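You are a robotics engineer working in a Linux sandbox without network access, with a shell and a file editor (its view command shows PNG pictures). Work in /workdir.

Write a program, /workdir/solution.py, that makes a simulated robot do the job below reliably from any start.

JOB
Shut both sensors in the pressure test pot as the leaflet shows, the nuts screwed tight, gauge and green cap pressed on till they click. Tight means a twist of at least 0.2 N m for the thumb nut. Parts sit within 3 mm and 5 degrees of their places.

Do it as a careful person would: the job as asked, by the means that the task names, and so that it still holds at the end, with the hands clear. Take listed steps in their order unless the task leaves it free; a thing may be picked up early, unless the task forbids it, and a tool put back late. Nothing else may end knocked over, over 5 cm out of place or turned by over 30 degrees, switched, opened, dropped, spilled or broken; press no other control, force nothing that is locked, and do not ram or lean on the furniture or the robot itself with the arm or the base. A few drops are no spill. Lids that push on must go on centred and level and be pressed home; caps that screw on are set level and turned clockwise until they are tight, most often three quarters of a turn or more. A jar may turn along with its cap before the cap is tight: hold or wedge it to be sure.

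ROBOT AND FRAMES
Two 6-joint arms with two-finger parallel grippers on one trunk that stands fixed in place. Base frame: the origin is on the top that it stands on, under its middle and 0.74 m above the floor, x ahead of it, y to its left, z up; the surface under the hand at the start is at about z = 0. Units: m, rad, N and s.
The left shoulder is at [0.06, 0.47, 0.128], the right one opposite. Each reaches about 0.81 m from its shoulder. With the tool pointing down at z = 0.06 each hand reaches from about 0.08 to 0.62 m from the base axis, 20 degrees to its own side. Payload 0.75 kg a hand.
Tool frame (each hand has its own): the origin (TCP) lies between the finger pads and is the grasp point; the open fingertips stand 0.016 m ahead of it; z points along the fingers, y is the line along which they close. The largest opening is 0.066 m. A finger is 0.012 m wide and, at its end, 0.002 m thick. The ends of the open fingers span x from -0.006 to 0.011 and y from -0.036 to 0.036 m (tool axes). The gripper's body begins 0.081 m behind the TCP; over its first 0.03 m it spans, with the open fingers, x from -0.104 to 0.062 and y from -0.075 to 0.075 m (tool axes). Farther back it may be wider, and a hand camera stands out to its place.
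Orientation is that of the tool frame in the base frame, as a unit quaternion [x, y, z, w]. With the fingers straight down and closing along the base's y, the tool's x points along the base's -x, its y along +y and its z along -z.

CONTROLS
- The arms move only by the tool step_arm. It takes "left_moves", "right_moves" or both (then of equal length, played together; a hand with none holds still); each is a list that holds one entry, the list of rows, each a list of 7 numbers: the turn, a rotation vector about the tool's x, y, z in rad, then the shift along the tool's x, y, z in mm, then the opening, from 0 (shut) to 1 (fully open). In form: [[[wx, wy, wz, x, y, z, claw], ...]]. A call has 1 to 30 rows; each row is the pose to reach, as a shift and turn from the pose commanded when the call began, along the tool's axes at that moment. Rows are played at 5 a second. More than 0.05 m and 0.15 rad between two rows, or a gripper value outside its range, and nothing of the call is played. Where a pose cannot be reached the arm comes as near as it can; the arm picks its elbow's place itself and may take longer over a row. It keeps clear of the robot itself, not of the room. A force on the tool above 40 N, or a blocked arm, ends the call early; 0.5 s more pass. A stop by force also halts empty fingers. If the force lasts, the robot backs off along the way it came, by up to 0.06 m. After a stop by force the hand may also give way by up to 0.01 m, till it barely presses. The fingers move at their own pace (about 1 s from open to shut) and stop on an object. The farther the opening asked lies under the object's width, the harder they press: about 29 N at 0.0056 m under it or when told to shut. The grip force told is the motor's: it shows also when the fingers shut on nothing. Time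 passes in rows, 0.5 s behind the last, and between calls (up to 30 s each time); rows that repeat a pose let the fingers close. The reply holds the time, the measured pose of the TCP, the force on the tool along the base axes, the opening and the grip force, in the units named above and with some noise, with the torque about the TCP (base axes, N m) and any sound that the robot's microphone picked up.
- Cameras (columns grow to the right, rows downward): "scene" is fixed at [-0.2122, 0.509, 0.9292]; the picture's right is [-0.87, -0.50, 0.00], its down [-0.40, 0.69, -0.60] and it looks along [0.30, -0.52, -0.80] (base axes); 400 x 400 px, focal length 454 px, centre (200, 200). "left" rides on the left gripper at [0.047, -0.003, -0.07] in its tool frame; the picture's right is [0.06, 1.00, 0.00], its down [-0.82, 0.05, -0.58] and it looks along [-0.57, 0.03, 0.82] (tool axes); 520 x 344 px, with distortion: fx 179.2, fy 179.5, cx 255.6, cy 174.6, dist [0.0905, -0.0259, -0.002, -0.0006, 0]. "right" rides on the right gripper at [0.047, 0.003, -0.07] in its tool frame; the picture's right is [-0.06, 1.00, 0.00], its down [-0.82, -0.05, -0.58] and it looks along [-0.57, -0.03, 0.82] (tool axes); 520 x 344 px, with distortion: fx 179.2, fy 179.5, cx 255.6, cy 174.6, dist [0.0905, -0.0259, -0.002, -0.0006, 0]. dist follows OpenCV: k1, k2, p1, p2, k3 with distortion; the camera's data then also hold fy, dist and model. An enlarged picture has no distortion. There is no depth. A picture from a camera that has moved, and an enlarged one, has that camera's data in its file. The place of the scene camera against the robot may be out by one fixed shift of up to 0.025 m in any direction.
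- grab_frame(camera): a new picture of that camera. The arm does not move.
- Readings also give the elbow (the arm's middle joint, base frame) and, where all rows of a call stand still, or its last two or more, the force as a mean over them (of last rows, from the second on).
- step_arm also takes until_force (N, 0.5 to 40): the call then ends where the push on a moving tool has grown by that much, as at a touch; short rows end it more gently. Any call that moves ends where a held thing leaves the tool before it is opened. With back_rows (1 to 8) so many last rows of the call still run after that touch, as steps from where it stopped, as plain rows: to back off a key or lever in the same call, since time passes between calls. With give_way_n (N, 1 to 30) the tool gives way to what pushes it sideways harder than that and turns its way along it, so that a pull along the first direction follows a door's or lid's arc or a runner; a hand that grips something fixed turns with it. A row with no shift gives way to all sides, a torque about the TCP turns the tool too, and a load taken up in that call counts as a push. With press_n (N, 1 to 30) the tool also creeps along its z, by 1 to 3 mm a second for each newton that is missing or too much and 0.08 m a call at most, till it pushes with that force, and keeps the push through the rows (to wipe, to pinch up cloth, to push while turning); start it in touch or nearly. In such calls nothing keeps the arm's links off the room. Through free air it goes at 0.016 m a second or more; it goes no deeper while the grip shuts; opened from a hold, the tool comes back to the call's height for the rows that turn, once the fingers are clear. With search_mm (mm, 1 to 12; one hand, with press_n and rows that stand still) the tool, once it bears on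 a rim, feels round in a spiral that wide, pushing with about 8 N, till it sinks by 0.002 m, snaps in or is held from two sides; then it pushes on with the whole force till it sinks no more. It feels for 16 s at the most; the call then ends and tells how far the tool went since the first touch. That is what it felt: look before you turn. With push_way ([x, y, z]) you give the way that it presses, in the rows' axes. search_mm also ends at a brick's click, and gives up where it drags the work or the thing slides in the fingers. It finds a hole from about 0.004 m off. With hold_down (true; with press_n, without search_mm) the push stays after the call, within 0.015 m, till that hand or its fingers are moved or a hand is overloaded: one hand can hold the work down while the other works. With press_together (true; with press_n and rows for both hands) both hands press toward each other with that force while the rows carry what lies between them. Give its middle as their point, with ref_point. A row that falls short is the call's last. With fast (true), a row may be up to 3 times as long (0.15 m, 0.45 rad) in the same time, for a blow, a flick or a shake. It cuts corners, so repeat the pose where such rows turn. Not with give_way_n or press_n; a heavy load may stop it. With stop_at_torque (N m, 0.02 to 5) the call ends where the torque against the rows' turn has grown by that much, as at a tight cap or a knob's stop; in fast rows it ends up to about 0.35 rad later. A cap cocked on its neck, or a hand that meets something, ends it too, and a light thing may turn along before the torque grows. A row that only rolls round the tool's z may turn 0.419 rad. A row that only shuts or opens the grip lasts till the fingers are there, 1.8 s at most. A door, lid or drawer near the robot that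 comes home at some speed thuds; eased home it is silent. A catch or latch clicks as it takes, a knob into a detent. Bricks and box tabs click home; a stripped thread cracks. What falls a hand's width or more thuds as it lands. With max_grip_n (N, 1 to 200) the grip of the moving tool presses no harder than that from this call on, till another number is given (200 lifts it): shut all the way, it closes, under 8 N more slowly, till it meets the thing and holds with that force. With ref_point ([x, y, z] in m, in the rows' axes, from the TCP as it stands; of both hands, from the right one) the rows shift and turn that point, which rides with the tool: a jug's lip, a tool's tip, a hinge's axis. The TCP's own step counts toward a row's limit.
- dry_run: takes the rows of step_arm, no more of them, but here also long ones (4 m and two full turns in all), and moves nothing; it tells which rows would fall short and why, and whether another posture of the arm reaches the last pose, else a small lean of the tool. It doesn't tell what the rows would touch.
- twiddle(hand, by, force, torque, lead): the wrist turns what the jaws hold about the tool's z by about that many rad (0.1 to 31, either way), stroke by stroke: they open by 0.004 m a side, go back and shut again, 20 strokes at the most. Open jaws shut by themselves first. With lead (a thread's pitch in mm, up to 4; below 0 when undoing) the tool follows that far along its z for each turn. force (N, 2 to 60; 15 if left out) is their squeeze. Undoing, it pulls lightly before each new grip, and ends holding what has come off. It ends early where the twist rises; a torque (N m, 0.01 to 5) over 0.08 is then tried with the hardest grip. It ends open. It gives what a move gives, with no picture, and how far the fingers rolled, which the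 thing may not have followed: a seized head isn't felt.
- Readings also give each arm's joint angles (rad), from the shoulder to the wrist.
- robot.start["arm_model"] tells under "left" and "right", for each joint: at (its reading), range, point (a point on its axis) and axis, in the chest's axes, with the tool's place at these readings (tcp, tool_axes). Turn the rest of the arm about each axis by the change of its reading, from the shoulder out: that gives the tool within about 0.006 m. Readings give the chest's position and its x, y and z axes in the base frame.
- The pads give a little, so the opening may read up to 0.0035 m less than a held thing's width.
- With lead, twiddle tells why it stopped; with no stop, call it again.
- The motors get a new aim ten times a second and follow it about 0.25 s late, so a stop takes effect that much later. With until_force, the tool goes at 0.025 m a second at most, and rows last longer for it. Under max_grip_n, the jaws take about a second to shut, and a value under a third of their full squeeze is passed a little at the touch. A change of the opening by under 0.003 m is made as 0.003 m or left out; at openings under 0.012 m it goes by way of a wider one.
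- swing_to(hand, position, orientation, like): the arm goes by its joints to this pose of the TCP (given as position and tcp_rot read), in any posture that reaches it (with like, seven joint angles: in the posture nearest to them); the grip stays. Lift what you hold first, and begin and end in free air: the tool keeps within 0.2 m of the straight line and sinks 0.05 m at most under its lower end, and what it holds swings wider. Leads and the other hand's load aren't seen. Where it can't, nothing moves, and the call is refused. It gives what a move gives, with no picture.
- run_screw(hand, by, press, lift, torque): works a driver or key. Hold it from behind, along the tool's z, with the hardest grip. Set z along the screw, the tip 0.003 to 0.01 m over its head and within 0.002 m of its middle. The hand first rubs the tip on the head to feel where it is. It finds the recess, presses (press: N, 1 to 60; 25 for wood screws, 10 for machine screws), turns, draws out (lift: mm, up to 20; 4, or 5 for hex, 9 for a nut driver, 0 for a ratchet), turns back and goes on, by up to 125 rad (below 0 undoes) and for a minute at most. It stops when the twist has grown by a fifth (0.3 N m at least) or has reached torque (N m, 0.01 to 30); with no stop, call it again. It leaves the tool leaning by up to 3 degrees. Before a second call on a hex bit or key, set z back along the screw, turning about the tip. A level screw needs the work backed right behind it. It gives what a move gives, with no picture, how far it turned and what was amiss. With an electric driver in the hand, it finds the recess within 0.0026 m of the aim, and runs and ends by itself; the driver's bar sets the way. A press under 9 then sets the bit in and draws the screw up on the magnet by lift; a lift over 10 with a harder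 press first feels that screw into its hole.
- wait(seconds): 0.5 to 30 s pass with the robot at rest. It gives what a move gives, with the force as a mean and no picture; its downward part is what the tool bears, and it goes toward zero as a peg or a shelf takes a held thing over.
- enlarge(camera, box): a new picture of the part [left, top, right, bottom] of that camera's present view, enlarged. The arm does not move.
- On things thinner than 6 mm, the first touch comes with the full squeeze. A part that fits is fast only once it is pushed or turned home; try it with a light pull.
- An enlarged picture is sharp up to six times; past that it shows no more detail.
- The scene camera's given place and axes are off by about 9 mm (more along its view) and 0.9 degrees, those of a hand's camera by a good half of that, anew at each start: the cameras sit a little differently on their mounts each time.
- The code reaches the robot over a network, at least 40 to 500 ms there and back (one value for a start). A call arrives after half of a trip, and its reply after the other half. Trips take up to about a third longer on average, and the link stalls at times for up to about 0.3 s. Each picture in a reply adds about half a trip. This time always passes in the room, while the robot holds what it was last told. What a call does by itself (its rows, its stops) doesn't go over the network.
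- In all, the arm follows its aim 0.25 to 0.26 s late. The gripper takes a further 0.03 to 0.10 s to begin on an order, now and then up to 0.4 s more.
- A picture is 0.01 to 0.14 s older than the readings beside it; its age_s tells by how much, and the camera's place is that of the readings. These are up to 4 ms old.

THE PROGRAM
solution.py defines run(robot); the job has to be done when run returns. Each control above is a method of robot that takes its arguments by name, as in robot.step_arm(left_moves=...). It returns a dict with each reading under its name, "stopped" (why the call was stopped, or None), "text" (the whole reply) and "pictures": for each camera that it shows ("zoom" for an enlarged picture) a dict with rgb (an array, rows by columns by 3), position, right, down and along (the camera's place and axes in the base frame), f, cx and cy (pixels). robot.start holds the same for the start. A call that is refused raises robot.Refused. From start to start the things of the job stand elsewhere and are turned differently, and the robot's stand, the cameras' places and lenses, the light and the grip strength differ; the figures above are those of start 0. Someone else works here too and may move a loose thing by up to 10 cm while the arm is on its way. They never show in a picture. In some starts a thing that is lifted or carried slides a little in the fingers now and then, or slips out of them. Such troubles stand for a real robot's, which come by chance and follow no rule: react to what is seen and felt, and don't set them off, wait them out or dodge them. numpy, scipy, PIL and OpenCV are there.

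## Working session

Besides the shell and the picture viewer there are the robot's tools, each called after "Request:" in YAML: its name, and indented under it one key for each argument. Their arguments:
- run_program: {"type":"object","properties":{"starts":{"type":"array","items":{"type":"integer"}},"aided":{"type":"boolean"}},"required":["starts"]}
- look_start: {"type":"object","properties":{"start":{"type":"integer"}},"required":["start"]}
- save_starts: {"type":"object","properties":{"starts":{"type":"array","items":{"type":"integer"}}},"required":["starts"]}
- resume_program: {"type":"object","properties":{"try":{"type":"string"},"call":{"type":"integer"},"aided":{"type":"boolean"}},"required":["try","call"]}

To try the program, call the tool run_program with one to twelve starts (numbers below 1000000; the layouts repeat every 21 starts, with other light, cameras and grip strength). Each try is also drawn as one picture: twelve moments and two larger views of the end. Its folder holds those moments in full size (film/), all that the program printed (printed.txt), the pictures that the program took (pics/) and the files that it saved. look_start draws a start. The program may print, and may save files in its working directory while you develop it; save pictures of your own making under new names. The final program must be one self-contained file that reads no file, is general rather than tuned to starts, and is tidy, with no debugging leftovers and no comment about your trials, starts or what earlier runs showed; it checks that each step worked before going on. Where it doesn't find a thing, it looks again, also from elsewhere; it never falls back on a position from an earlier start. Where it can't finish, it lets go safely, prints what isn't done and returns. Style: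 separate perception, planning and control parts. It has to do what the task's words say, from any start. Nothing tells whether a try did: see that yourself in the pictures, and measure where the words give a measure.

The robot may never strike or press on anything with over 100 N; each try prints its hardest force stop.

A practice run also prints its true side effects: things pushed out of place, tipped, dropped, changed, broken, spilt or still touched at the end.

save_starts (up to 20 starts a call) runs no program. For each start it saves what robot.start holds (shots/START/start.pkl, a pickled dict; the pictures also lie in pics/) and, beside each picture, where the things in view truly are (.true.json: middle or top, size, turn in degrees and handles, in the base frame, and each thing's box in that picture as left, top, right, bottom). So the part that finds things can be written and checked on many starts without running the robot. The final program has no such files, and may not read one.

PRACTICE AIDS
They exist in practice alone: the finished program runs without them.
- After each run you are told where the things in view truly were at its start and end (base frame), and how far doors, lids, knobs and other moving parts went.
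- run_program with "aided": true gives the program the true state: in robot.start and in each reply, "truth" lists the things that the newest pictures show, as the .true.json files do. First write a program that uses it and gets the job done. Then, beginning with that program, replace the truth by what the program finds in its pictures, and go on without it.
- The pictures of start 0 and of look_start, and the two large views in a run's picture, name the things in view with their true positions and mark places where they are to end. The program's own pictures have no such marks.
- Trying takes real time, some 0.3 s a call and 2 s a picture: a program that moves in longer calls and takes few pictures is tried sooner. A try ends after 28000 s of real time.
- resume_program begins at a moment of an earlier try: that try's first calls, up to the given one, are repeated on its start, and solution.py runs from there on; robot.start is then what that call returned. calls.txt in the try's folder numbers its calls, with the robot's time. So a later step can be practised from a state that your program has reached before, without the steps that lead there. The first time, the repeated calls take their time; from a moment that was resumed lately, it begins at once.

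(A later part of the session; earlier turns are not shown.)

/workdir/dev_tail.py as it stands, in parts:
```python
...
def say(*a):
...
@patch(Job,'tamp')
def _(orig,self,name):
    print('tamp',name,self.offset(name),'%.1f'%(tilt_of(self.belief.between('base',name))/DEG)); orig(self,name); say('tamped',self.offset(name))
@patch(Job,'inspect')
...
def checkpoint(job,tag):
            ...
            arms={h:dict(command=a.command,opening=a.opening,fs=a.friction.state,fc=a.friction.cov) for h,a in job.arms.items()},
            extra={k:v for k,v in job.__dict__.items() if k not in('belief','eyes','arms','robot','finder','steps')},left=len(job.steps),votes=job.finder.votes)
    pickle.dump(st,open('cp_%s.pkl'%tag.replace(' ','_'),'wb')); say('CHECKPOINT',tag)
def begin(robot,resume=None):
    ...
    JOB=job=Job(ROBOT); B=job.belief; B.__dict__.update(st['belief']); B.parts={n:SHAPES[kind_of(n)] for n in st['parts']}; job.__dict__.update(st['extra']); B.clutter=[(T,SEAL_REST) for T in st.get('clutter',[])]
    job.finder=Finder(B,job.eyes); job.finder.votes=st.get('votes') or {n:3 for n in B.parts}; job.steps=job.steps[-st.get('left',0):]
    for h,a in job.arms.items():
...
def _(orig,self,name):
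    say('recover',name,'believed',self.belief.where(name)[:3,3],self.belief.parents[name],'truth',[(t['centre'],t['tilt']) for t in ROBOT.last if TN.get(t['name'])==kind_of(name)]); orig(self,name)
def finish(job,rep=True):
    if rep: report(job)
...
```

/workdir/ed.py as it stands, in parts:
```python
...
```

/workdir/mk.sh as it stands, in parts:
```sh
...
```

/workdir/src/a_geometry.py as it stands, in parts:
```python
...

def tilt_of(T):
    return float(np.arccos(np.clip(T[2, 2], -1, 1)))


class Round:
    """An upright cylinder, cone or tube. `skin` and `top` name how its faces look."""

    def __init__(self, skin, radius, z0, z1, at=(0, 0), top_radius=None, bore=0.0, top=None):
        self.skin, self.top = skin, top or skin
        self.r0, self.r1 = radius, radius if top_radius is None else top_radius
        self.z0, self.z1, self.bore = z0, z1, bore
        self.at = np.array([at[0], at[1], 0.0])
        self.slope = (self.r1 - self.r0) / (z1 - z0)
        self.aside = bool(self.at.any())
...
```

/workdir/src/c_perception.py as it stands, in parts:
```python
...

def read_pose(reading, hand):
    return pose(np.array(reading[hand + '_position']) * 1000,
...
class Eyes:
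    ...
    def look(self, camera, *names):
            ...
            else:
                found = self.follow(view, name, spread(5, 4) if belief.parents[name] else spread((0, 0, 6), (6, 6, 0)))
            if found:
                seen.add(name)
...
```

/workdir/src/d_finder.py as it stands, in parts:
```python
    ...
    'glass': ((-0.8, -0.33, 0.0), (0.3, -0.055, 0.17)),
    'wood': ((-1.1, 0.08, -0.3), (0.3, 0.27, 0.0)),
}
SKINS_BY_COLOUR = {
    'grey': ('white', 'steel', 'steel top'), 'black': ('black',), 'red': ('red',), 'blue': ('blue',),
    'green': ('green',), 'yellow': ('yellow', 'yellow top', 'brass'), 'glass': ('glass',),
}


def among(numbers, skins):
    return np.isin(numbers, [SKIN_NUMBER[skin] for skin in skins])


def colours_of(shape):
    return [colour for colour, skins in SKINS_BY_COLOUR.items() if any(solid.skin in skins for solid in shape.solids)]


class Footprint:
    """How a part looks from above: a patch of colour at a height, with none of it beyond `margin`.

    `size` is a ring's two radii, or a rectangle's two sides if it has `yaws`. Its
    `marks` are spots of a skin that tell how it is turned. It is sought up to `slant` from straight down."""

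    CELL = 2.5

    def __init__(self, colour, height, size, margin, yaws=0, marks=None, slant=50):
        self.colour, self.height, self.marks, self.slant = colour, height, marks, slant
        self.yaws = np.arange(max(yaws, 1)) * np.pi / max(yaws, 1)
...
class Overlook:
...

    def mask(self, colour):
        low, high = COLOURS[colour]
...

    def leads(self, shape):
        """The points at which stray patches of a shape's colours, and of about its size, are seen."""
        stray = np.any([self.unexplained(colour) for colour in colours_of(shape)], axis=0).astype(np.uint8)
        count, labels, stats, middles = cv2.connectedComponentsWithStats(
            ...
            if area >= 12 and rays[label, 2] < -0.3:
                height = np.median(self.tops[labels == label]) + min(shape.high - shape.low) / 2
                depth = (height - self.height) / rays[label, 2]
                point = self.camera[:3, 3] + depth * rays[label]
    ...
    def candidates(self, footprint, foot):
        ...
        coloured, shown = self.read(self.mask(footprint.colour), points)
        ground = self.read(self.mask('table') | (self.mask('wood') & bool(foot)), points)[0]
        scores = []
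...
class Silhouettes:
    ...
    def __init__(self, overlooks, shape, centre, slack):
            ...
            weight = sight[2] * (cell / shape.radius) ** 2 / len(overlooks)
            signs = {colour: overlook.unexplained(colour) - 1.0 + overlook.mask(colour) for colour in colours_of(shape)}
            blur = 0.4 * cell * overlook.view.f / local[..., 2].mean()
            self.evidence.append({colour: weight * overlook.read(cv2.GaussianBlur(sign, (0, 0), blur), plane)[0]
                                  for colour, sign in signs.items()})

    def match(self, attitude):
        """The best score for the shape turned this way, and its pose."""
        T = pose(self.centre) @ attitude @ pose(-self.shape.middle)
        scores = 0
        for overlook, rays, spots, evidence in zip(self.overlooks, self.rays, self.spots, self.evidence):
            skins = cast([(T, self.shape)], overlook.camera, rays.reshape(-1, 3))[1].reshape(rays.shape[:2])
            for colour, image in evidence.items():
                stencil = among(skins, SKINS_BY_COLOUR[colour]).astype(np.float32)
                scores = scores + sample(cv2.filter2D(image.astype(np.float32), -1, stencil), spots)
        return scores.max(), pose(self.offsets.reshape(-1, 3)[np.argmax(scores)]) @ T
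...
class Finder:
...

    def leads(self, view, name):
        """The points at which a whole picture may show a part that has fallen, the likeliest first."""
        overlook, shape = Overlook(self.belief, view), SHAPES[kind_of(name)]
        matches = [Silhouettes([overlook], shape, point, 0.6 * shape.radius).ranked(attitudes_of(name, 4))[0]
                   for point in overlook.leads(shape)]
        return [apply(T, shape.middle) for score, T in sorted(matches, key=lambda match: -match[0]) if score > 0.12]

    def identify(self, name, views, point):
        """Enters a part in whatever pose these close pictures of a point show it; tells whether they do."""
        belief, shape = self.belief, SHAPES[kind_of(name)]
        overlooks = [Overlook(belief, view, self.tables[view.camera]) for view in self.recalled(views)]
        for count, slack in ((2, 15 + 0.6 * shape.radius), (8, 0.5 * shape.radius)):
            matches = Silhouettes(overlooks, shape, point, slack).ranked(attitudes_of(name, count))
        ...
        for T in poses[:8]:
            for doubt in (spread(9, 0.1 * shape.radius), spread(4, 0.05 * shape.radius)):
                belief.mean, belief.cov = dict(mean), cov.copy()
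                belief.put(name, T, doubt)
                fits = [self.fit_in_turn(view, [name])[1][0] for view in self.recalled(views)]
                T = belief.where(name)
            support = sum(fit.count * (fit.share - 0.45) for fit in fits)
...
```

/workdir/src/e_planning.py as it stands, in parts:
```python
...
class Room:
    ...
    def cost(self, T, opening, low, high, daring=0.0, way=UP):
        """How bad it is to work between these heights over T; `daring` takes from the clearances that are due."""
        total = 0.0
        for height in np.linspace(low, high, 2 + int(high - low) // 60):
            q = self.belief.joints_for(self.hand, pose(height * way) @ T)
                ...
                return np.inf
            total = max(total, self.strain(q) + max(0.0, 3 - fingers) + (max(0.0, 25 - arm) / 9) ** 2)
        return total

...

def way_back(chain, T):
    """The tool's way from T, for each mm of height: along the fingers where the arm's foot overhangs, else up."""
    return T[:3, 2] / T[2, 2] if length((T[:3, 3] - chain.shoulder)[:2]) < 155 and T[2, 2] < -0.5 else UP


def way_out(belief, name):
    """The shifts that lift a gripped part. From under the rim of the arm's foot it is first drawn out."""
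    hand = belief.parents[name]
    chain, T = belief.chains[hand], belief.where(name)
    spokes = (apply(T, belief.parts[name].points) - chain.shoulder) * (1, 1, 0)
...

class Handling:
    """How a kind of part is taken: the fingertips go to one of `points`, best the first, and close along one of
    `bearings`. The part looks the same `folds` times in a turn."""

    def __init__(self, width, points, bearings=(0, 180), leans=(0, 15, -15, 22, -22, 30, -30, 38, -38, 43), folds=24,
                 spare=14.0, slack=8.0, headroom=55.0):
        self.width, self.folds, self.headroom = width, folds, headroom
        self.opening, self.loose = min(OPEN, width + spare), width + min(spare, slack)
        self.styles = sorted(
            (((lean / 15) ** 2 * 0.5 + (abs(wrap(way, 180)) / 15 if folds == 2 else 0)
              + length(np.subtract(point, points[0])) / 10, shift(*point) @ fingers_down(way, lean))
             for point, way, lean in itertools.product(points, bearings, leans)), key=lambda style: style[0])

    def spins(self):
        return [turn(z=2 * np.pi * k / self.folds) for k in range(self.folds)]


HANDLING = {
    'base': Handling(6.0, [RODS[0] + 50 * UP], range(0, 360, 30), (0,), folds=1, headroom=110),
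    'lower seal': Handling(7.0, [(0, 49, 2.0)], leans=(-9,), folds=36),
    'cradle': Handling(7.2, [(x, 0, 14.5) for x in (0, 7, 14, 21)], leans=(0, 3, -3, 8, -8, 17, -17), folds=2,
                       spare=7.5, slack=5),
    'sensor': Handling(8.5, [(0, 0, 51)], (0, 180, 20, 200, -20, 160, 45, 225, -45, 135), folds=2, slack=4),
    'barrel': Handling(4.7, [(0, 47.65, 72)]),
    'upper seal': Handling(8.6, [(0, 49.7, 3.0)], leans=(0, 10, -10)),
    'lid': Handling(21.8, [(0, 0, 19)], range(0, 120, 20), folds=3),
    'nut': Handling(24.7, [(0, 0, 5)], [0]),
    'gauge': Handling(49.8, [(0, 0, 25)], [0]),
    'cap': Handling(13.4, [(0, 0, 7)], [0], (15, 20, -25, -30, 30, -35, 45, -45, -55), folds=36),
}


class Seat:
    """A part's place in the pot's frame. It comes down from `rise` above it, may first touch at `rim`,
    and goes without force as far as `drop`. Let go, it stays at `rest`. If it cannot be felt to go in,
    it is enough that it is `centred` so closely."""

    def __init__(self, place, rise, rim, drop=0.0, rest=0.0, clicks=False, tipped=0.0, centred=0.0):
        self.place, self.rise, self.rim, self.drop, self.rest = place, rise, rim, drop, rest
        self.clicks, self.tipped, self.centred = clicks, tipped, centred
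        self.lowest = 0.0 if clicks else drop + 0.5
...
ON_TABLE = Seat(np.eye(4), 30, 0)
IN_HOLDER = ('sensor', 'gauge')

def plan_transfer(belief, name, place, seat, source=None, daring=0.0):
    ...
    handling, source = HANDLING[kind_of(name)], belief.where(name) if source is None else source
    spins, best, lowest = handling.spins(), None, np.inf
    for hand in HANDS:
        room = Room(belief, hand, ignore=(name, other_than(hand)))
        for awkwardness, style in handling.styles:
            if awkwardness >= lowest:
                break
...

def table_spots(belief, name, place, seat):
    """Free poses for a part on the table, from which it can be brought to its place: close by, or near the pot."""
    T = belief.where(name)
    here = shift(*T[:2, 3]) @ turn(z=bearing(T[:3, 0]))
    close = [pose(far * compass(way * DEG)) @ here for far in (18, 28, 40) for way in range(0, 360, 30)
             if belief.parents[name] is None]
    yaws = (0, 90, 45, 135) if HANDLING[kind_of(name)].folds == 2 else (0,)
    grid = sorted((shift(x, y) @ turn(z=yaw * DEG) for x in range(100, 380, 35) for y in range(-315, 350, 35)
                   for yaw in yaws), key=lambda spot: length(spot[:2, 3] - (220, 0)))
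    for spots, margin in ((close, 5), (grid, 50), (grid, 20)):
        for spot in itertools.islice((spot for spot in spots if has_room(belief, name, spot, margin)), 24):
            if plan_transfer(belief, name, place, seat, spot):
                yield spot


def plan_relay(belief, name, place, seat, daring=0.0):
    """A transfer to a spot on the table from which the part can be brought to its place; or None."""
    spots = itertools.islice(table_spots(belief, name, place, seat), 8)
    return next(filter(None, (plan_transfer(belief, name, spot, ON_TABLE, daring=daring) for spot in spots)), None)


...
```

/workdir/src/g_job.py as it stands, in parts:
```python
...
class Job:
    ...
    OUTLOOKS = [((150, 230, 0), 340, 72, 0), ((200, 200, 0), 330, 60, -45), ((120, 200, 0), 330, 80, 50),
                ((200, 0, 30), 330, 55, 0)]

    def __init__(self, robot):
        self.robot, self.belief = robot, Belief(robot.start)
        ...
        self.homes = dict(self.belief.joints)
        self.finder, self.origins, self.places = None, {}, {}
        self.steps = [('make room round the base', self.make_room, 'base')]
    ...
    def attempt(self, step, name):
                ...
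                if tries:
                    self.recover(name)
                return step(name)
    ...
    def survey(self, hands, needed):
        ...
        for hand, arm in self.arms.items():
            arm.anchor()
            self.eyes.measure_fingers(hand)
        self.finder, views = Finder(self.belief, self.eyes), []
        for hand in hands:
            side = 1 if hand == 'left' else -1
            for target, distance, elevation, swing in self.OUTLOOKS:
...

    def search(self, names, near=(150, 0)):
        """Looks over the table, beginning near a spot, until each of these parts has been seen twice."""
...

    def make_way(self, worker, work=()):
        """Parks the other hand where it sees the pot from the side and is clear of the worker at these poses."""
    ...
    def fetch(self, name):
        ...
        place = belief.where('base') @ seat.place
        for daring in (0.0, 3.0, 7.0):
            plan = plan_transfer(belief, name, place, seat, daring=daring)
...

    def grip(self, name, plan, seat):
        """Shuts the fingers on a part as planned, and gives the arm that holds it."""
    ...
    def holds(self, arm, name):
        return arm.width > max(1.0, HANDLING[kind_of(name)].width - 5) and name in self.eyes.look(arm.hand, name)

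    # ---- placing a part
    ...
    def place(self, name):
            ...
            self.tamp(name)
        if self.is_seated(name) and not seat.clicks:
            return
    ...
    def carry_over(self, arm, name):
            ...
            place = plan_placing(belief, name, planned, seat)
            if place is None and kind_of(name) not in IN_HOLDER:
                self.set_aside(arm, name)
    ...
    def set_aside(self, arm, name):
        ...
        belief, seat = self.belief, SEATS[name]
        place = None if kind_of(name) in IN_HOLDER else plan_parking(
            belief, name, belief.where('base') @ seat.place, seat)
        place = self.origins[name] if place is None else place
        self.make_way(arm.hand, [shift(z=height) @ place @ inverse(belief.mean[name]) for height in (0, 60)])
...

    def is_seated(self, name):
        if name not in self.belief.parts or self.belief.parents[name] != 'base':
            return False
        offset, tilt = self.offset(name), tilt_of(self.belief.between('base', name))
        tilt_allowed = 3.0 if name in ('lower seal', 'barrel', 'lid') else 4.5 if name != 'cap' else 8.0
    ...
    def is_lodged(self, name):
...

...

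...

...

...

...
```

View /workdir/v/a.png

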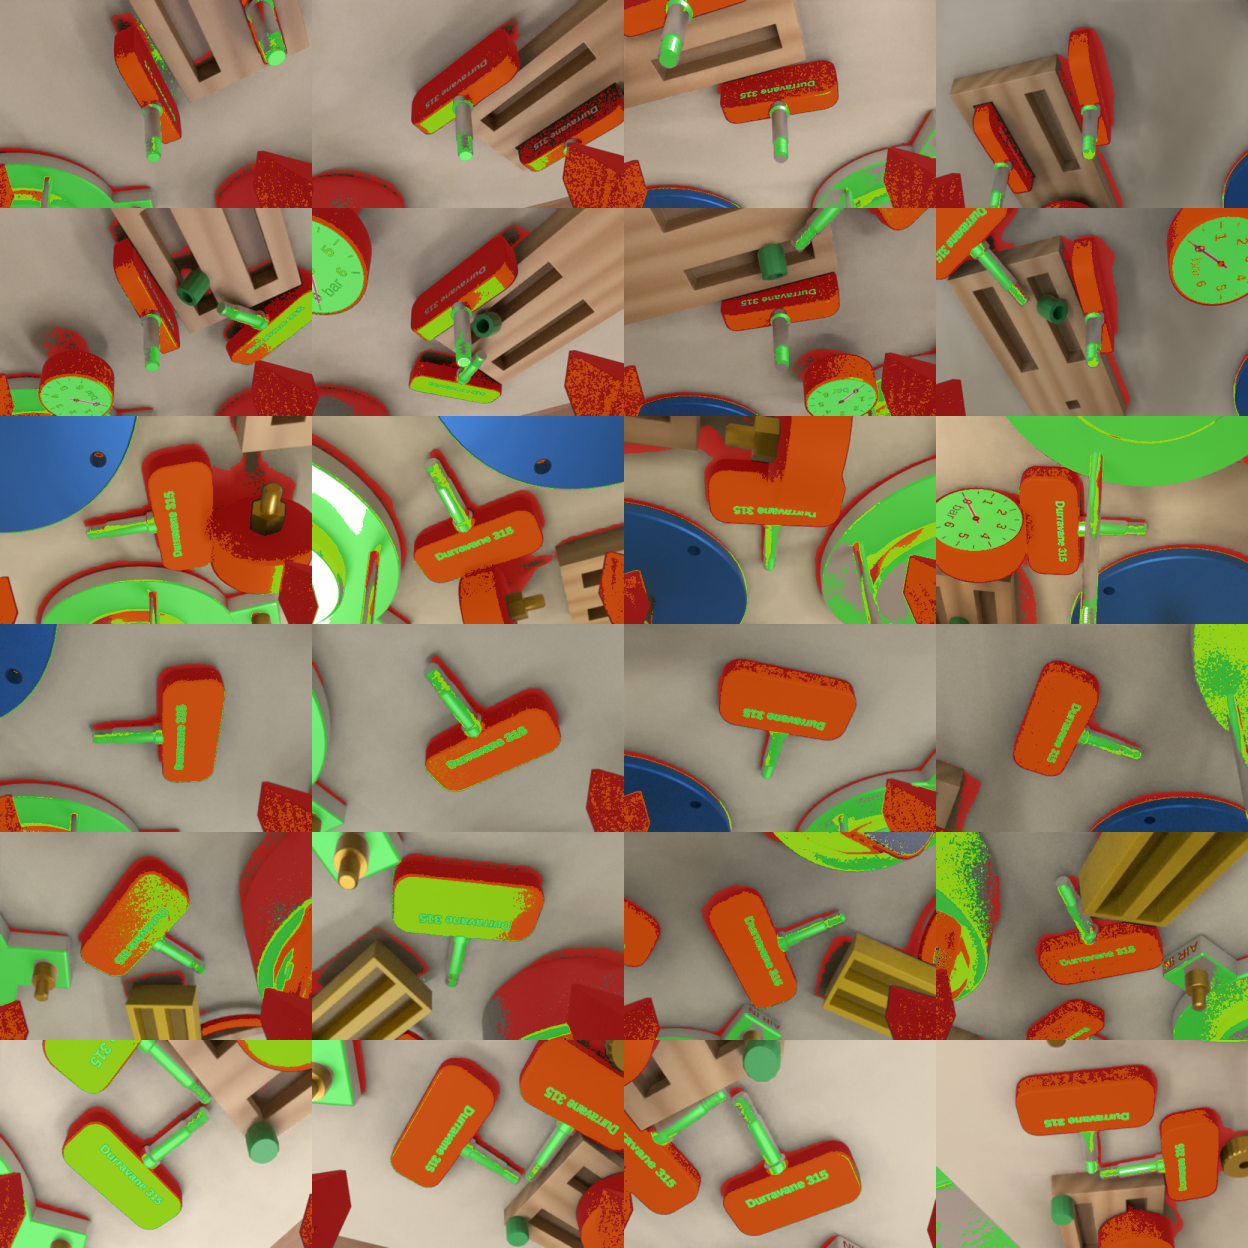

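```bash
cd /workdir && python3 - <<'EOF'
from ed import *
between(D,"    'wood': ((-1.1, 0.08, -0.3), (0.3, 0.27, 0.0)),","class Footprint:",'''    'wood': ((-1.1, 0.08, -0.3), (0.3, 0.27, 0.0)),
    'sheen': ((-0.65, -0.12, 0.1), (-0.33, 0.03, 0.3)),
    'pitch': ((-3, -0.2, -0.2), (-1.2, 0.25, 0.3)),
}


class Hue:
    """The colours that some skins may show; `sure` is how much it tells against such a skin if none shows."""

    def __init__(self, skins, colours, sure=1.0):
        self.skins, self.colours, self.sure = skins, colours, sure

    def covers(self, skin_numbers, *more):
        return np.isin(skin_numbers, [SKIN_NUMBER[skin] for skin in (*self.skins, *more)])


HUES = [Hue(['black'], ['black', 'sheen', 'pitch']), Hue(['white', 'steel', 'steel top'], ['grey'], 0.3),
        Hue(['yellow', 'yellow top', 'brass'], ['yellow']), Hue(['glass'], ['glass'], 0.4),
        *[Hue([colour], [colour]) for colour in ('red', 'blue', 'green')]]


def hues_of(shape):
    return [hue for hue in HUES if any(solid.skin in hue.skins for solid in shape.solids)]


''')
between(D,"    def mask(self, colour):","    def leads(self, shape):",'''    def mask(self, *colours):
        tone = self.view.tone - self.table
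        return np.any([np.all((tone > low) & (tone < high), axis=2) for low, high in map(COLOURS.get, colours)], axis=0)

    def stray(self, hue):
        """Where the picture has this hue though nothing known accounts for it."""
        known = cv2.dilate(hue.covers(self.skins, 'robot', 'paper').astype(np.uint8), np.ones((2, 2)))
        known = cv2.resize(known, tuple(self.view.size), interpolation=cv2.INTER_NEAREST)
        return self.mask(*hue.colours) & (known == 0)

''')
sub(D,"stray = np.any([self.unexplained(colour) for colour in colours_of(shape)], axis=0)","stray = np.any([self.stray(hue) for hue in hues_of(shape)], axis=0)")
sub(D,"""            signs = {colour: overlook.unexplained(colour) - 1.0 + overlook.mask(colour) for colour in colours_of(shape)}
""","""            signs = {hue: overlook.stray(hue) - hue.sure * ~overlook.mask(*hue.colours) for hue in hues_of(shape)}
""")
sub(D,"""{colour: weight * overlook.read(cv2.GaussianBlur(sign, (0, 0), blur), plane)[0]
                                  for colour, sign in signs.items()})""","""{hue: weight * overlook.read(cv2.GaussianBlur(sign, (0, 0), blur), plane)[0]
                                  for hue, sign in signs.items()})""")
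sub(D,"""            for colour, image in evidence.items():
                stencil = among(skins, SKINS_BY_COLOUR[colour]).astype(np.float32)
""","""            for hue, image in evidence.items():
                stencil = hue.covers(skins).astype(np.float32)
""")
sub(D,"((2, 15 + 0.6 * shape.radius)","((4, 15 + 0.6 * shape.radius)")
sub(D,"ground = self.read(self.mask('table') | (self.mask('wood') & bool(foot)), points)[0]","ground = self.read(self.mask('table', 'wood') if foot else self.mask('table'), points)[0]")
EOF
(python3 t64.py sensor,gauge,barrel > o1.txt 2>&1 &  python3 t65.py sensor,gauge,barrel b > o2.txt 2>&1; wait); cat o1.txt o2.txt
```

```text
start0 sensor 1 0 0.4s 2 0.20(30,52) 0.10(113,125)
start0 gauge 0 0.6s 4 1.48(9,4) 0.17(128,146) 0.17(70,73) -0.08(105,137)
start0 sensor 2 0 1.0s 5 0.65(86,70) 0.15(29,32) 0.15(88,107) 0.09(130,132) 0.09(245,241)
start0 barrel 9 0.1s 1 0.84(41,8)
start3 sensor 1 0 0.6s 3 0.28(31,28) 0.08(131,136) 0.03(69,88)
start3 gauge 90 0.6s 4 0.31(82,103) -0.41(265,253) -0.45(182,202) -0.47(212,205)
start3 sensor 2 90 0.4s 2 1.11(38,6) 0.66(165,182)
start3 barrel 0 0.1s 1 0.22(36,57)
start5 sensor 1 90 0.7s 3 0.63(19,4) 0.05(271,260) -0.26(96,115)
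start5 gauge 0 1.1s 7 1.53(8,4) 0.57(88,94) 0.18(96,118) 0.03(330,348) -0.30(354,336) -0.49(79,103)
start5 sensor 2 90 1.3s 6 0.73(11,4) 0.60(107,113) 0.34(172,182) 0.07(90,86) 0.06(319,323) 0.01(166,161)
start5 barrel 0 0.1s 1 0.67(25,8)
start8 sensor 1 90 0.6s 3 0.82(15,3) 0.12(234,255) 0.06(456,463)
start8 gauge 180 1.0s 7 1.52(25,5) 0.65(282,279) 0.19(308,288) 0.17(238,249) 0.12(369,361) 0.02(171,179)
start8 sensor 2 90 0.7s 3 0.81(55,54) 0.12(291,285) 0.12(209,225)
start8 barrel 5 0.1s 1 0.05(30,10)
start0 sensor 1 true tilt 0 True 6s lead 14 err [-0.5 -2.3 -0.8] tilt 0 sil 0.35 t0 255/4/t0
start0 gauge true tilt 0 True 5s lead 4 err [ 0.1 -2.5 -0.8] tilt 0 sil 1.56 t0 301/4/t0 -165/1/t8 -209/0/t23 -212/0/t23
start0 sensor 2 true tilt 0 True 7s lead 14 err [ 0.4 -1.9 -1. ] tilt 0 sil 0.28 t0 201/4/t0 -85/0/t23
start0 barrel true tilt 9 True 5s lead 8 err [-0.4 -0.8 -0.7] tilt 9 sil 1.73 t23 260/4/t9 256/4/t9 256/4/t9 255/4/t9 -120/0/t90 -123/0/t90 -152/0/t90 -175/0/t90
start3 sensor 1 true tilt 0 True 6s lead 14 err [-0.4 -2.6 -1.1] tilt 0 sil 0.32 t0 248/4/t0
start3 gauge true tilt 90 True 3s lead 14 err [-1.  -3.2 -0.3] tilt 89 sil 1.48 t90 69/4/t89
start3 sensor 2 true tilt 90 True 9s lead 6 err [-1.8 -2.4 -0.6] tilt 90 sil 0.78 t90 160/4/t90 159/4/t90 -116/0/t90 -166/0/t90 -169/0/t90 -173/0/t90
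start3 barrel true tilt 0 True 3s lead 14 err [-2.6  1.5  1. ] tilt 0 sil 2.42 t0 200/3/t0 200/3/t0 -85/0/t90 -95/0/t90 -100/0/t90 -118/0/t90 -122/0/t68 -130/0/t90
start5 sensor 1 true tilt 90 True 7s lead 4 err [-3.6 -0.3 -1. ] tilt 90 sil 0.64 t90 279/4/t90 277/4/t90 272/4/t90 -58/2/t56
start5 gauge true tilt 0 True 4s lead 4 err [-2.8 -0.2 -0.3] tilt 1 sil 1.59 t0 200/4/t1
start5 sensor 2 true tilt 90 True 7s lead 4 err [-4.1 -0.8 -0.6] tilt 90 sil 0.76 t90 236/4/t90 234/4/t90
start5 barrel true tilt 0 True 3s lead 8 err [-3.5  0.8 -1.1] tilt 0 sil 2.19 t0 204/3/t0 204/3/t0 -71/0/t90 -85/0/t90 -88/0/t90 -89/0/t90 -118/0/t90 -123/0/t68
start8 sensor 1 true tilt 90 True 7s lead 3 err [-3.8 -1.   0.1] tilt 88 sil 0.72 t90 5/3/t88 -2/3/t88 -23/3/t88 -98/1/t87
start8 gauge true tilt 180 True 6s lead 5 err [-2.9 -4.2 -2.7] tilt 180 sil 1.25 t180 64/4/t180 57/4/t180 55/4/t180 50/4/t179 38/4/t179 -123/0/t158
start8 sensor 2 true tilt 90 True 6s lead 14 err [-3.9 -3.6 -2. ] tilt 90 sil 0.73 t90 268/4/t90 267/4/t90
start8 barrel true tilt 5 True 4s lead 14 err [-6.  -3.2 -0.9] tilt 5 sil 1.73 t0 224/4/t5 224/4/t5 221/4/t5 220/4/t5 -123/0/t23 -141/0/t90 -153/0/t90 -159/0/t68
```

```bash
cd /workdir && python3 - <<'EOF'
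from ed import *
sub(D,"""                height = np.median(self.tops[labels == label]) + min(shape.high - shape.low) / 2
""","""                height = np.median(self.tops[labels == label]) + (0.6 * min(shape.high - shape.low) + shape.radius) / 3
""")
sub(D,'''        """The best score for the shape turned this way, and its pose."""
        T = pose(self.centre) @ attitude @ pose(-self.shape.middle)
        scores = 0
''','''        """The best score for the shape turned this way, and its pose: rather low, but not below the table."""
        T = pose(self.centre) @ attitude @ pose(-self.shape.middle)
        heights = apply(T, self.shape.points)[:, 2].min() + self.offsets[..., 2]
        scores = 0.02 * np.minimum(heights + 4, 0) - 0.0005 * (heights - heights.min())
''')
sub(D,"""            for doubt in (spread(9, 0.1 * shape.radius), spread(4, 0.05 * shape.radius)):
                belief.mean, belief.cov = dict(mean), cov.copy()
                belief.put(name, T, doubt)
                fits = [self.fit_in_turn(view, [name])[1][0] for view in self.recalled(views)]
""","""            for first, doubt in enumerate((9, 7, 5, 3)):
                belief.mean, belief.cov = dict(mean), cov.copy()
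                belief.put(name, T, doubt * spread(1, shape.radius / 80))
                order = views[first % len(views):] + views[:first % len(views)]
                fits = [self.fit_in_turn(view, [name])[1][0] for view in self.recalled(order)]
""")
EOF
(python3 t64.py sensor,gauge,barrel,"upper seal",lid > o1.txt 2>&1 &  python3 t65.py sensor,nut b > o2.txt 2>&1; wait); cat o1.txt o2.txt
```

```text
start0 sensor 1 0 0.5s 2 0.18(20,13) 0.08(106,133)
start0 gauge 0 0.6s 4 1.46(10,4) 0.17(129,152) 0.16(71,72) -0.10(106,137)
start0 sensor 2 0 1.1s 5 0.67(80,63) 0.10(82,100) 0.09(18,5) 0.08(125,126) 0.06(235,230)
start0 upper seal 0 0.1s 1 0.08(17,16)
start0 barrel 9 0.1s 1 0.81(43,12)
start0 lid 0 0.1s 1 1.78(17,14)
start3 sensor 1 0 0.7s 3 0.24(22,4) 0.06(125,130) 0.01(64,83)
start3 gauge 90 0.7s 4 0.30(83,101) -0.41(267,255) -0.46(183,204) -0.47(214,229)
start3 sensor 2 90 0.6s 2 1.09(41,15) 0.64(162,179)
start3 upper seal 19 0.1s 1 0.36(8,5)
start3 barrel 0 0.1s 1 0.20(37,59)
start3 lid 11 0.2s 2 2.09(10,7) -0.35(145,132)
start5 sensor 1 90 0.6s 2 0.57(23,20) 0.04(258,273)
start5 gauge 0 1.2s 7 1.49(8,4) 0.56(89,86) 0.17(97,119) 0.01(332,351) -0.36(356,339) -0.50(80,103)
start5 sensor 2 90 1.3s 6 0.62(19,13) 0.51(107,114) 0.29(169,190) 0.05(307,321) 0.05(93,88) 0.00(156,151)
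start5 upper seal 0 0.1s 1 0.05(18,16)
start5 barrel 0 0.1s 1 0.66(27,8)
start5 lid 14 0.1s 1 2.23(5,4)
start8 sensor 1 90 0.7s 3 0.71(19,28) 0.10(221,243) 0.06(435,453)
start8 gauge 180 1.1s 7 1.51(25,5) 0.65(284,279) 0.16(310,292) 0.15(240,250) 0.10(372,360) 0.01(173,181)
start8 sensor 2 90 0.7s 3 0.71(53,52) 0.10(276,271) 0.09(197,199)
start8 upper seal 0 0.1s 1 0.07(20,18)
start8 barrel 5 0.1s 1 -0.05(31,12)
start8 lid 10 0.1s 1 2.11(8,8)
start0 sensor 1 true tilt 0 True 6s lead 13 err [-0.5 -2.2 -0.9] tilt 0 sil 0.32 t0 255/4/t0
start0 nut 1 true tilt 0 True 5s lead 4 err [ 0.9 -1.8 -2.3] tilt 2 sil 1.86 t0 79/3/t2 77/3/t2 75/3/t1 75/3/t2 47/2/t176 43/2/t174 41/2/t175 29/3/t46
start0 nut 2 true tilt 0 True 4s lead 3 err [ 0.4 -2.  -2.4] tilt 1 sil 1.36 t23 115/3/t1 113/3/t1 59/3/t45 46/3/t69 40/3/t92 36/3/t135 29/3/t106 15/3/t79
start0 sensor 2 true tilt 0 True 8s lead 14 err [ 0.4 -1.9 -1. ] tilt 0 sil 0.27 t0 204/4/t0 -94/1/t31
start0 nut 3 true tilt 0 True 4s lead 14 err [ 0.5 -2.2 -2.5] tilt 1 sil 2.05 t0 77/3/t1 76/3/t1 75/3/t1 75/3/t1 75/3/t1 74/3/t0 61/3/t175 51/3/t48
start3 sensor 1 true tilt 0 True 7s lead 4 err [-0.4 -2.5 -1.3] tilt 0 sil 0.32 t0 260/4/t0
start3 nut 1 true tilt 180 True 4s lead 3 err [ 0.6 -2.8 -0.1] tilt 180 sil 1.35 t180 114/3/t180 113/3/t180 112/3/t180 111/3/t180 110/3/t180 105/3/t180 80/3/t1 5/2/t44
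start3 nut 2 true tilt 0 True 4s lead 3 err [-0.2 -1.7 -2.2] tilt 1 sil 1.97 t0 72/3/t1 70/3/t0 70/3/t1 69/3/t0 68/3/t0 44/3/t179 40/3/t179 14/3/t51
start3 sensor 2 true tilt 90 True 10s lead 15 err [-1.9 -2.5 -1.1] tilt 90 sil 0.79 t90 172/4/t90 172/4/t90 -164/0/t90 -167/0/t90
start3 nut 3 true tilt 180 True 4s lead 3 err [ 1.2 -2.1 -0.6] tilt 180 sil 1.34 t180 118/3/t180 117/3/t180 116/3/t180 115/3/t180 115/3/t180 112/3/t180 78/3/t1 36/2/t52
start5 sensor 1 true tilt 90 True 7s lead 20 err [-3.6 -0.3 -0.9] tilt 90 sil 0.62 t90 272/4/t90 271/4/t90
start5 nut 1 true tilt 0 True 4s lead 6 err [-3.9 -2.2 -0.6] tilt 1 sil 1.92 t0 122/3/t1 117/3/t1 117/3/t1 115/3/t1 114/3/t1 114/3/t1 83/3/t179 66/3/t44
start5 nut 2 true tilt 90 True 4s lead 5 err [-3.5 -1.6  0. ] tilt 90 sil 1.56 t90 131/3/t90 52/3/t86 38/2/t10 29/2/t9 6/2/t92 -11/1/t112 -14/1/t56 -15/1/t58
start5 sensor 2 true tilt 90 True 7s lead 13 err [-4.1 -0.9 -0.5] tilt 90 sil 0.74 t90 236/4/t90
start5 nut 3 true tilt 0 True 4s lead 5 err [-4.  -0.8  0.1] tilt 0 sil 1.99 t0 105/3/t0 105/3/t1 104/3/t1 104/3/t1 102/3/t1 98/3/t1 44/2/t45 30/3/t44
start8 sensor 1 true tilt 90 True 8s lead 14 err [-2.9 -3.1 -1.5] tilt 90 sil 0.71 t90 212/4/t90 212/4/t90
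start8 nut 1 true tilt 0 True 5s lead 2 err [-2.3 -2.5 -1. ] tilt 0 sil 1.79 t0 114/4/t0 114/4/t0 111/4/t0 109/4/t0 109/4/t1 108/4/t1 82/4/t179 79/4/t180
start8 nut 2 true tilt 0 True 5s lead 6 err [-3.  -3.1 -1.5] tilt 0 sil 1.92 t0 58/4/t0 58/4/t1 55/4/t0 52/4/t0 50/4/t1 28/3/t176 25/2/t174 -7/1/t27
start8 sensor 2 true tilt 90 True 6s lead 14 err [-3.9 -3.6 -2.1] tilt 90 sil 0.72 t90 269/4/t90
start8 nut 3 true tilt 180 True 4s lead 7 err [-2.7 -2.   0.2] tilt 180 sil 1.48 t180 124/3/t180 121/3/t180 120/3/t180 116/3/t180 116/3/t180 116/3/t180 101/3/t0 99/3/t1
```

```bash
cd /workdir && python3 - <<'EOF'
from ed import *
# finder
sub(D,"(0.6 * min(shape.high - shape.low) + shape.radius) / 3","min(shape.high - shape.low) / 2")
between(D,"    def leads(self, view, name):","    def identify(",'''    def leads(self, view, name):
        """The points at which a whole picture may show a part that is missing, the likeliest first."""
        belief, shape = self.belief, SHAPES[kind_of(name)]
        self.take_stock(view, [name])
        matches = [(0.3, belief.where(name))] if belief.parts.pop(name, None) else []
        overlook = Overlook(belief, view)
        matches += [Silhouettes([overlook], shape, point, 0.6 * shape.radius).ranked(attitudes_of(name, 4))[0]
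                    for point in overlook.leads(shape)]
        return [apply(T, shape.middle) for score, T in sorted(matches, key=lambda match: -match[0]) if score > 0.13]

''')
sub(A,'''def tilt_of(T):
    return float(np.arccos(np.clip(T[2, 2], -1, 1)))
''','''def tilt_of(T):
    return float(np.arccos(np.clip(T[2, 2], -1, 1)))


def is_upright(T):
    return tilt_of(T) < 20 * DEG


def standing_doubt(T, tipped, turned, sideways, height):
    """How unsure the pose of a part on the table is; if it is not upright, the same for all its axes."""
    return np.r_[np.array([tipped, tipped, turned]) * DEG, sideways, sideways, height] if tilt_of(T) < 3 * DEG \\
        else np.r_[np.full(3, turned * DEG), np.full(3, 0.7 * sideways)]
''')
s=open(A).read(); i=s.index("\n\ndef standing_doubt"); j=s.index("\n\nclass Round:"); open(A,'w').write(s[:i]+s[j:])
sub(C,'''def read_pose(reading, hand):''','''def sliding(T, turned, shifted, unevenness=0.0):
    """The spread of a part that has slid on the table. If it does not stand level, it may have moved any way."""
    if tilt_of(T) > 4 * DEG:
        return spread(turned, 0.7 * shifted)
    return spread((unevenness / 2, unevenness / 2, turned), (shifted, shifted, unevenness))


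def read_pose(reading, hand):''')
sub(C,"""                found = self.follow(view, name, spread(5, 4) if belief.parents[name] else spread((0, 0, 6), (6, 6, 0)))
""","""                doubt = spread(5, 4) if belief.parents[name] else sliding(belief.where(name), 6, 6)
                found = self.follow(view, name, doubt)
""")
# planning
sub(E_,'''        total = 0.0
        for height in np.linspace(low, high, 2 + int(high - low) // 60):''','''        lean, slant = 180 - tilt_of(T) / DEG, abs(np.arcsin(T[2, 1])) / DEG
        if lean > 62 or slant > 25:
            return np.inf
        total = 0.0
        for height in np.linspace(low, high, 2 + int(high - low) // 60):''')
sub(E_,'''(max(0.0, 25 - arm) / 9) ** 2)
        return total''','''(max(0.0, 25 - arm) / 9) ** 2)
        return total + (max(0.0, lean - 45) / 8) ** 2 + (slant / 12) ** 2''')
between(E_,"def way_back(chain, T):","def way_out(",'''def way_back(chain, T):
    """The tool's way from T, for each mm of height: up between the pads, or along the fingers where the arm's foot
    overhangs."""
    overhung = length((T[:3, 3] - chain.shoulder)[:2]) < 155 and T[2, 2] < -0.5
    way = T[:3, 2] if overhung else UP - T[2, 1] * T[:3, 1]
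    return way / way[2]


''')
between(E_,"class Handling:","class Seat:",'''class Handling:
    """How a kind of part is taken: the fingertips go to one of `points`, best the first, and close along one of
    `bearings`. The part looks the same `folds` times in a turn."""

    def __init__(self, width, points, bearings=(0, 180), leans=(0, 15, -15, 22, -22, 30, -30, 38, -38, 43), folds=24,
                 spare=14.0, slack=8.0, headroom=55.0):
        self.width, self.folds, self.headroom = width, folds, headroom
        self.opening, self.loose = min(OPEN, width + spare), width + min(spare, slack)
        self.styles = sorted(
            (((lean / 15) ** 2 * 0.5 + (abs(wrap(way, 180)) / 15 if folds == 2 else 0)
              + length(np.subtract(point, points[0])) / 10, shift(*point) @ fingers_down(way, lean))
             for point, way, lean in itertools.product(points, bearings, leans)), key=lambda style: style[0])
        self.toppled_styles, self.rests = self.styles, [0]

    def when_toppled(self, cores, depth, steepest, rests, bearings=(0,)):
        """A toppled part is taken from any side up to `steepest` from its top, with the fingertips `depth` beyond
        one of its `cores`. It can be set down tilted by any of `rests`."""
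        self.rests = rests
        self.toppled_styles = sorted(
            ((2.0 * (beyond < depth) + abs(lean) / 60, shift(*core) @ fingers_down(way, lean) @ shift(z=beyond))
             for core, way, lean, beyond in itertools.product(
                cores, bearings, range(-steepest, steepest + 1, 15), (depth, depth / 5))), key=lambda style: style[0])
        return self

    def spins(self):
        return [turn(z=2 * np.pi * k / self.folds) for k in range(self.folds)]


HANDLING = {
    'base': Handling(6.0, [RODS[0] + 50 * UP], range(0, 360, 30), (0,), folds=1, headroom=110),
    'lower seal': Handling(7.0, [(0, 49, 2.0)], leans=(-9,), folds=36),
    'cradle': Handling(7.2, [(x, 0, 14.5) for x in (0, 7, 14, 21)], leans=(0, 3, -3, 8, -8, 17, -17), folds=2,
                       spare=7.5, slack=5),
    'sensor': Handling(8.5, [(0, 0, 51)], (0, 180, 20, 200, -20, 160, 45, 225, -45, 135), folds=2, slack=4)
    .when_toppled([(0, 0, 44), (0, 0, 52)], 3, 90, [0, 90], range(0, 180, 30)),
    'barrel': Handling(4.7, [(0, 47.65, 72)]).when_toppled([(0, 47.65, 82)], 3, 60, [0], (0, 180)),
    'upper seal': Handling(8.6, [(0, 49.7, 3.0)], leans=(0, 10, -10)),
    'lid': Handling(21.8, [(0, 0, 19)], range(0, 120, 20), folds=3),
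    'nut': Handling(24.7, [(0, 0, 5)], [0]).when_toppled([(0, 0, 10)], 5, 180, [0, 90]),
    'gauge': Handling(49.8, [(0, 0, 25)], [0]).when_toppled([(0, 0, 31.5)], 7, 180, [44.4, 90]),
    'cap': Handling(13.4, [(0, 0, 7)], [0], (15, 20, -25, -30, 30, -35, 45, -45, -55), folds=36)
    .when_toppled([(0, 0, 8.5)], 3, 180, [0, 90]),
}


''')
sub(E_,"""        for awkwardness, style in handling.styles:
""","""        for awkwardness, style in styles:
""")
sub(E_,"""    spins, best, lowest = handling.spins(), None, np.inf
""","""    styles = handling.styles if is_upright(source) and is_upright(place) else handling.toppled_styles
    spins, best, lowest = handling.spins(), None, np.inf
""")
between(E_,"def table_spots(","def plan_relay(",'''def table_spots(belief, name, place, seat):
    """Free poses for a part on the table, from which it can be brought to its place: close by, or near the pot."""
    T, handling = belief.where(name), HANDLING[kind_of(name)]
    for tilt in (tilt for tilt in handling.rests if abs(tilt - tilt_of(T) / DEG) < 115):
        rest = turn(x=tilt * DEG) @ pose(-belief.parts[name].middle)
        rest = shift(z=-apply(rest, belief.parts[name].points)[:, 2].min()) @ rest
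        here = shift(*T[:2, 3]) @ turn(z=bearing(T[:3, 0])) @ rest
        close = [pose(far * compass(way * DEG)) @ here for far in (18, 28, 40) for way in range(0, 360, 30)
                 if belief.parents[name] is None and not tilt and is_upright(T)]
        yaws = range(0, 360, 45) if tilt else (0, 90, 45, 135) if handling.folds == 2 else (0,)
        grid = sorted(itertools.product(range(100, 380, 35), range(-315, 350, 35)),
                      key=lambda spot: length(np.subtract(spot, (220, 0))))
        grid = [shift(*spot) @ turn(z=yaw * DEG) @ rest for spot in grid for yaw in yaws]
        for spots, margin in ((close, 5), (grid, 50), (grid, 20)):
            for spot in itertools.islice((spot for spot in spots if has_room(belief, name, spot, margin)), 24):
                if plan_transfer(belief, name, place, seat, spot):
                    yield spot


''')
# control
sub(F,"""                    arm.anchor()
                return False
""","""                    arm.anchor()
                if 'left the tool' in self.stop:
                    raise Trouble('something has slipped from the %s hand' % self.hand)
                return False
""")
# job
sub(G,"self.finder, self.origins, self.places = None, {}, {}","self.finder, self.origins, self.places, self.clicked = None, {}, {}, set()")
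between(G,"    def search(self, names, near=(150, 0)):","    def make_way(",'''    def look_down(self, spot, variant):
        """A whole picture of the table round a spot, or None."""
        hand = min(HANDS[::1 if spot[1] > 0 else -1], key=lambda hand: len(self.belief.carried_by(hand)))
        turns = np.roll((0, 35, -35, 70, -70), -variant)
        there = self.visit(hand, (*spot, 0), (270, 310, 360), (85, 75, 62), turns=turns)
        return self.eyes.view(hand) if there else None

    def search(self, names, near=(150, 0)):
        """Looks over the table, beginning near a spot, until each of these parts has been seen twice."""
        belief = self.belief
        spots = sorted(self.SPOTS, key=lambda spot: length(np.subtract(spot, near)))
        for look in range(len(spots) + 8):
            missing = self.finder.missing(names)
            if not missing or not spots:
                break
            guessed = [name for name in missing if name in belief.parts]
            spot = belief.where(guessed[look % len(guessed)])[:2, 3] if guessed and look % 3 < 2 else spots.pop(0)
            view = self.look_down(spot, look)
            if view:
                self.finder.take_stock(view, names)
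        lost = [name for name in names if name not in belief.parts]
        if lost:
            raise Trouble('the %s is not to be found' % ', '.join(lost))

    def locate(self, name, variant):
        """Finds a part that may have fallen, however it lies, beginning where it was last."""
        self.belief.parts.pop(name, None)
        near, examined = self.belief.where(name)[:2, 3], []
        for look, spot in enumerate(sorted([near, *self.SPOTS], key=lambda spot: length(spot - near))):
            view = self.look_down(spot, variant + look)
            for lead in self.finder.leads(view, name) if view else []:
                if all(length(lead - other) > 20 for other in examined):
                    examined.append(lead)
                    if self.examine(name, lead):
                        return
        raise Trouble('the %s is not to be found' % name)

    def examine(self, name, point):
        """Looks closely at a point from several sides, and tells whether the part is there."""
        radius, views = SHAPES[kind_of(name)].radius, []
        near, far = HANDS[::1 if point[1] > 0 else -1]
        for hand, turns in ((near, (75, 60, 90, 45)), (near, (0, 20, -20)), (near, (-75, -60, -90, -45)),
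                            (far, (0, 20, -20, 40, -40))):
            if not self.belief.carried_by(hand) and self.visit(
                    hand, point, radius + np.array([170, 200, 240, 290]), (50, 60, 42, 70), turns=turns):
                views.append(self.eyes.view(hand, point + (1.3 * radius + 12) * np.vstack([np.eye(3), -np.eye(3)])))
                self.finder.fit_known(views[-1])
        return len(views) >= 2 and self.finder.identify(name, views, point)

''')
sub(G,"""                ((200, 0, 30), 330, 55, 0)]
""","""                ((200, 0, 30), 330, 55, 0)]
    SPOTS = list(itertools.product((20, 160, 300), (-400, -260, -110, 110, 260, 400)))
""")
sub(G,"self.recover(name)","self.recover(name, tries - 1)")
between(G,"        for daring in (0.0, 3.0, 7.0):","    def grip(",'''        choices = [(relayed, daring) for daring in (0.0, 3.0, 7.0) for relayed in (False, True)]
        for relayed, daring in sorted(choices) if kind_of(name) in UNSTEADY else choices:
            if relayed:
                relay = plan_relay(belief, name, place, seat, daring)
                if relay is None:
                    continue
                self.set_aside(self.pick(name, relay, ON_TABLE), name)
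            plan = plan_transfer(belief, name, place, seat, daring=daring)
            if plan is not None:
                self.places[name] = seat.place @ inverse(place) @ plan[2]
                return self.pick(name, plan, seat)
        raise Trouble('no hand can bring the %s to its place' % name)

''')
sub(E_,"IN_HOLDER = ('sensor', 'gauge')","UNSTEADY = ('sensor', 'gauge')")
sub(G,"if place is None and kind_of(name) not in IN_HOLDER:","if place is None and kind_of(name) not in UNSTEADY:")
sub(G,"""        place = None if kind_of(name) in IN_HOLDER else plan_parking(
            belief, name, belief.where('base') @ seat.place, seat)
""","""        place = plan_parking(belief, name, belief.where('base') @ seat.place, seat)
""")
sub(G,"""        return arm.width > max(1.0, HANDLING[kind_of(name)].width - 5) and name in self.eyes.look(arm.hand, name)
""","""        if arm.width < max(1.0, HANDLING[kind_of(name)].width - 5):
            return False
        if name in self.eyes.look(arm.hand, name):
            return True
        self.belief.loosen(name, spread(10, 3))
        return self.sees(name, first=other_than(arm.hand))
""")
sub(G,"if self.is_seated(name) and not seat.clicks:","if self.is_seated(name) and not seat.clicks or name in self.clicked and self.is_in_pot(name):")
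sub(G,"""            raise Trouble('the %s did not click' % name)
""","""            raise Trouble('the %s did not click' % name)
        self.clicked.add(name)
""")
sub(G,"spread(2, 1.5) if parent else spread((0.2, 0.2, 3), (3, 3, 0.4)), parent)","spread(2, 1.5) if parent else sliding(place, 3, 3, 0.4), parent)")
sub(G,'''    def is_seated(self, name):
        if name not in self.belief.parts or self.belief.parents[name] != 'base':
            return False
''','''    def is_in_pot(self, name):
        return name in self.belief.parts and self.belief.parents[name] == 'base'

    def is_seated(self, name):
        if not self.is_in_pot(name):
            return False
''')
sub(G,"""        return ('seal' in name and name in self.belief.parts and self.belief.parents[name] == 'base'
                and not self.is_seated(name) and length(self.offset(name)[:2]) < 4.5 and self.offset(name)[2] < 10.5)""",
"""        return ('seal' in name and self.is_in_pot(name) and not self.is_seated(name)
                and length(self.offset(name)[:2]) < 4.5 and self.offset(name)[2] < 10.5)""")
sub(G,'''would lever it up."""
        arm, low''','''would lever it up."""
        if not self.is_in_pot(name):
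            self.place(name)
        arm, low''')
sub(G,'''    def tighten(self, name):
''','''    def tighten(self, name):
        if not self.is_in_pot(name):
            self.run_down(name)
''')
sub(G,"""                belief.attach(held, None)
""","""                belief.attach(held, None)
                del belief.parts[held]
""")
sub(G,"def recover(self, name):","def recover(self, name, variant):")
between(G,"        if name not in belief.parts or belief.parents[name] != 'base' or not self.beholds(name):","    def beholds(",'''        if name in self.places and not self.is_in_pot(name) and length(self.offset(name)[:2]) < 15:
            belief.put(name, shift(z=SEATS[name].rest) @ self.places[name], spread(3, 2), 'base')
        if not (self.is_in_pot(name) and self.beholds(name)):
            self.locate(name, variant)
            if length(self.offset(name)[:2]) < 6 and self.offset(name)[2] < SEATS[name].rim + 6:
                belief.attach(name, 'base')

''')
sub('/workdir/dev_tail.py',"""def _(orig,self,name):
    say('recover',name""","""def _(orig,self,name,variant):
    say('recover',name""")
sub('/workdir/dev_tail.py',"==kind_of(name)]); orig(self,name)","==kind_of(name)]); orig(self,name,variant)")
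sub('/workdir/dev_tail.py',"votes=job.finder.votes)","votes=job.finder.votes,tables=job.finder.tables)")
sub('/workdir/dev_tail.py',"job.steps=job.steps[-st.get('left',0):]","job.steps=job.steps[-st.get('left',0):]; job.finder.tables=st.get('tables',{})")
s=open('/workdir/dev_tail.py').read()
s=s.replace("def finish(job","""@patch(Finder,'identify')
def _(orig,self,name,views,point):
    ok=orig(self,name,views,point); m,poses,out=self.debug; T=self.belief.where(name)
    say('identify',name,ok,len(views),'lead',point,'at',apply(T,SHAPES[kind_of(name)].middle),'tilt %.0f'%(tilt_of(T)/DEG),'sil %.2f'%m[0][0],' '.join('%.0f/%d/t%.0f'%(s,g,tilt_of(me[name])/DEG) for s,g,me,_ in sorted(out,key=lambda o:-o[0])),'truth',[(t['centre'],t['tilt']) for t in ROBOT.last if TN.get(t['name'])==kind_of(name)]); return ok
@patch(Job,'set_aside')
def _(orig,self,arm,name):
    orig(self,arm,name); T=self.belief.where(name); say('set aside',name,apply(T,SHAPES[kind_of(name)].middle),'tilt %.0f'%(tilt_of(T)/DEG),truth_for(self.belief,name))
def finish(job""")
open('/workdir/dev_tail.py','w').write(s)
EOF
./mk.sh x.py; grep -n "IN_HOLDER" src/*.py; cat sim.py | head -50
```

```text
# offline planning checks on the saved starts
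from lab import *
import json
def world(s):
    st=pickle.load(open('shots/%d/start.pkl'%s,'rb')); B=Belief(st)
    tr=[json.load(open(f)) for f in glob.glob('shots/%d/pics/*.true.json'%s)]
    tr=[t['things'] if isinstance(t,dict) and 'things' in t else t for t in tr]
    TN['leaflet']='leaflet'
    for n,T in truth_poses(tr).items():
        T[2,3]={'lower seal':9,'sensor':4,'gauge':5}.get(kind_of(n),0); B.put(n,T,spread(1,1))
    B.clutter.append((B.where('lower seal'),SEAL_REST))
    return B
if __name__=='__main__':
    for s in map(int,sys.argv[1:]):
        B=world(s); out=[]
        T=B.where('base'); short=min(35,126-length(apply(T,INLET)[:2]))
        if short>8:
            P=pose(short*unit(T[:3,3]*(1,1,0)))@T; p=plan_transfer(B,'base',P,ON_TABLE); out.append('drag %.0f %s'%(short,p and p[0])); B.mean['base']=P
        if 'cap' not in B.parts: B.put('cap',shift(150,-300),spread(1,1))
        for name,seat in SEATS.items():
            if name in B.parts:
                t=time.time(); p=plan_transfer(B,name,B.where('base')@seat.place,seat)
                if p: 
                    T=p[2]@seat.tipping(p[1])@p[1]; R=Room(B,p[0],ignore=(name,other_than(p[0]))); H=HANDLING[kind_of(name)]; out.append('%s:%s/%.0f/%.1f+%.1f'%(name[:2]+name[-1],p[0][0],(np.pi-tilt_of(T))/DEG,R.cost(B.where(name)@p[1],H.opening,0,55,0,way_back(R.chain,B.where(name)@p[1])),R.cost(T,H.loose,seat.lowest,seat.rise)))
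                else: p=plan_relay(B,name,B.where('base')@seat.place,seat); out.append('%s:NONE/relay %s/%.1fs'%(name,p and (p[0],p[2][:2,3].round()),time.time()-t))
            B.put(name,seat.place,spread(1,1),'base')
            if kind_of(name)=='nut':
                T=B.where(name)@shift(z=4.5+FINGERTIP[2])@DOWN
                out.append('[%.1f]'%max(b-a-c for a,b,c in [Room(B,h,ignore=(name,other_than(h))).sweep(T,33,35) for h in HANDS]))
        print(s,' '.join(out),flush=True)
```

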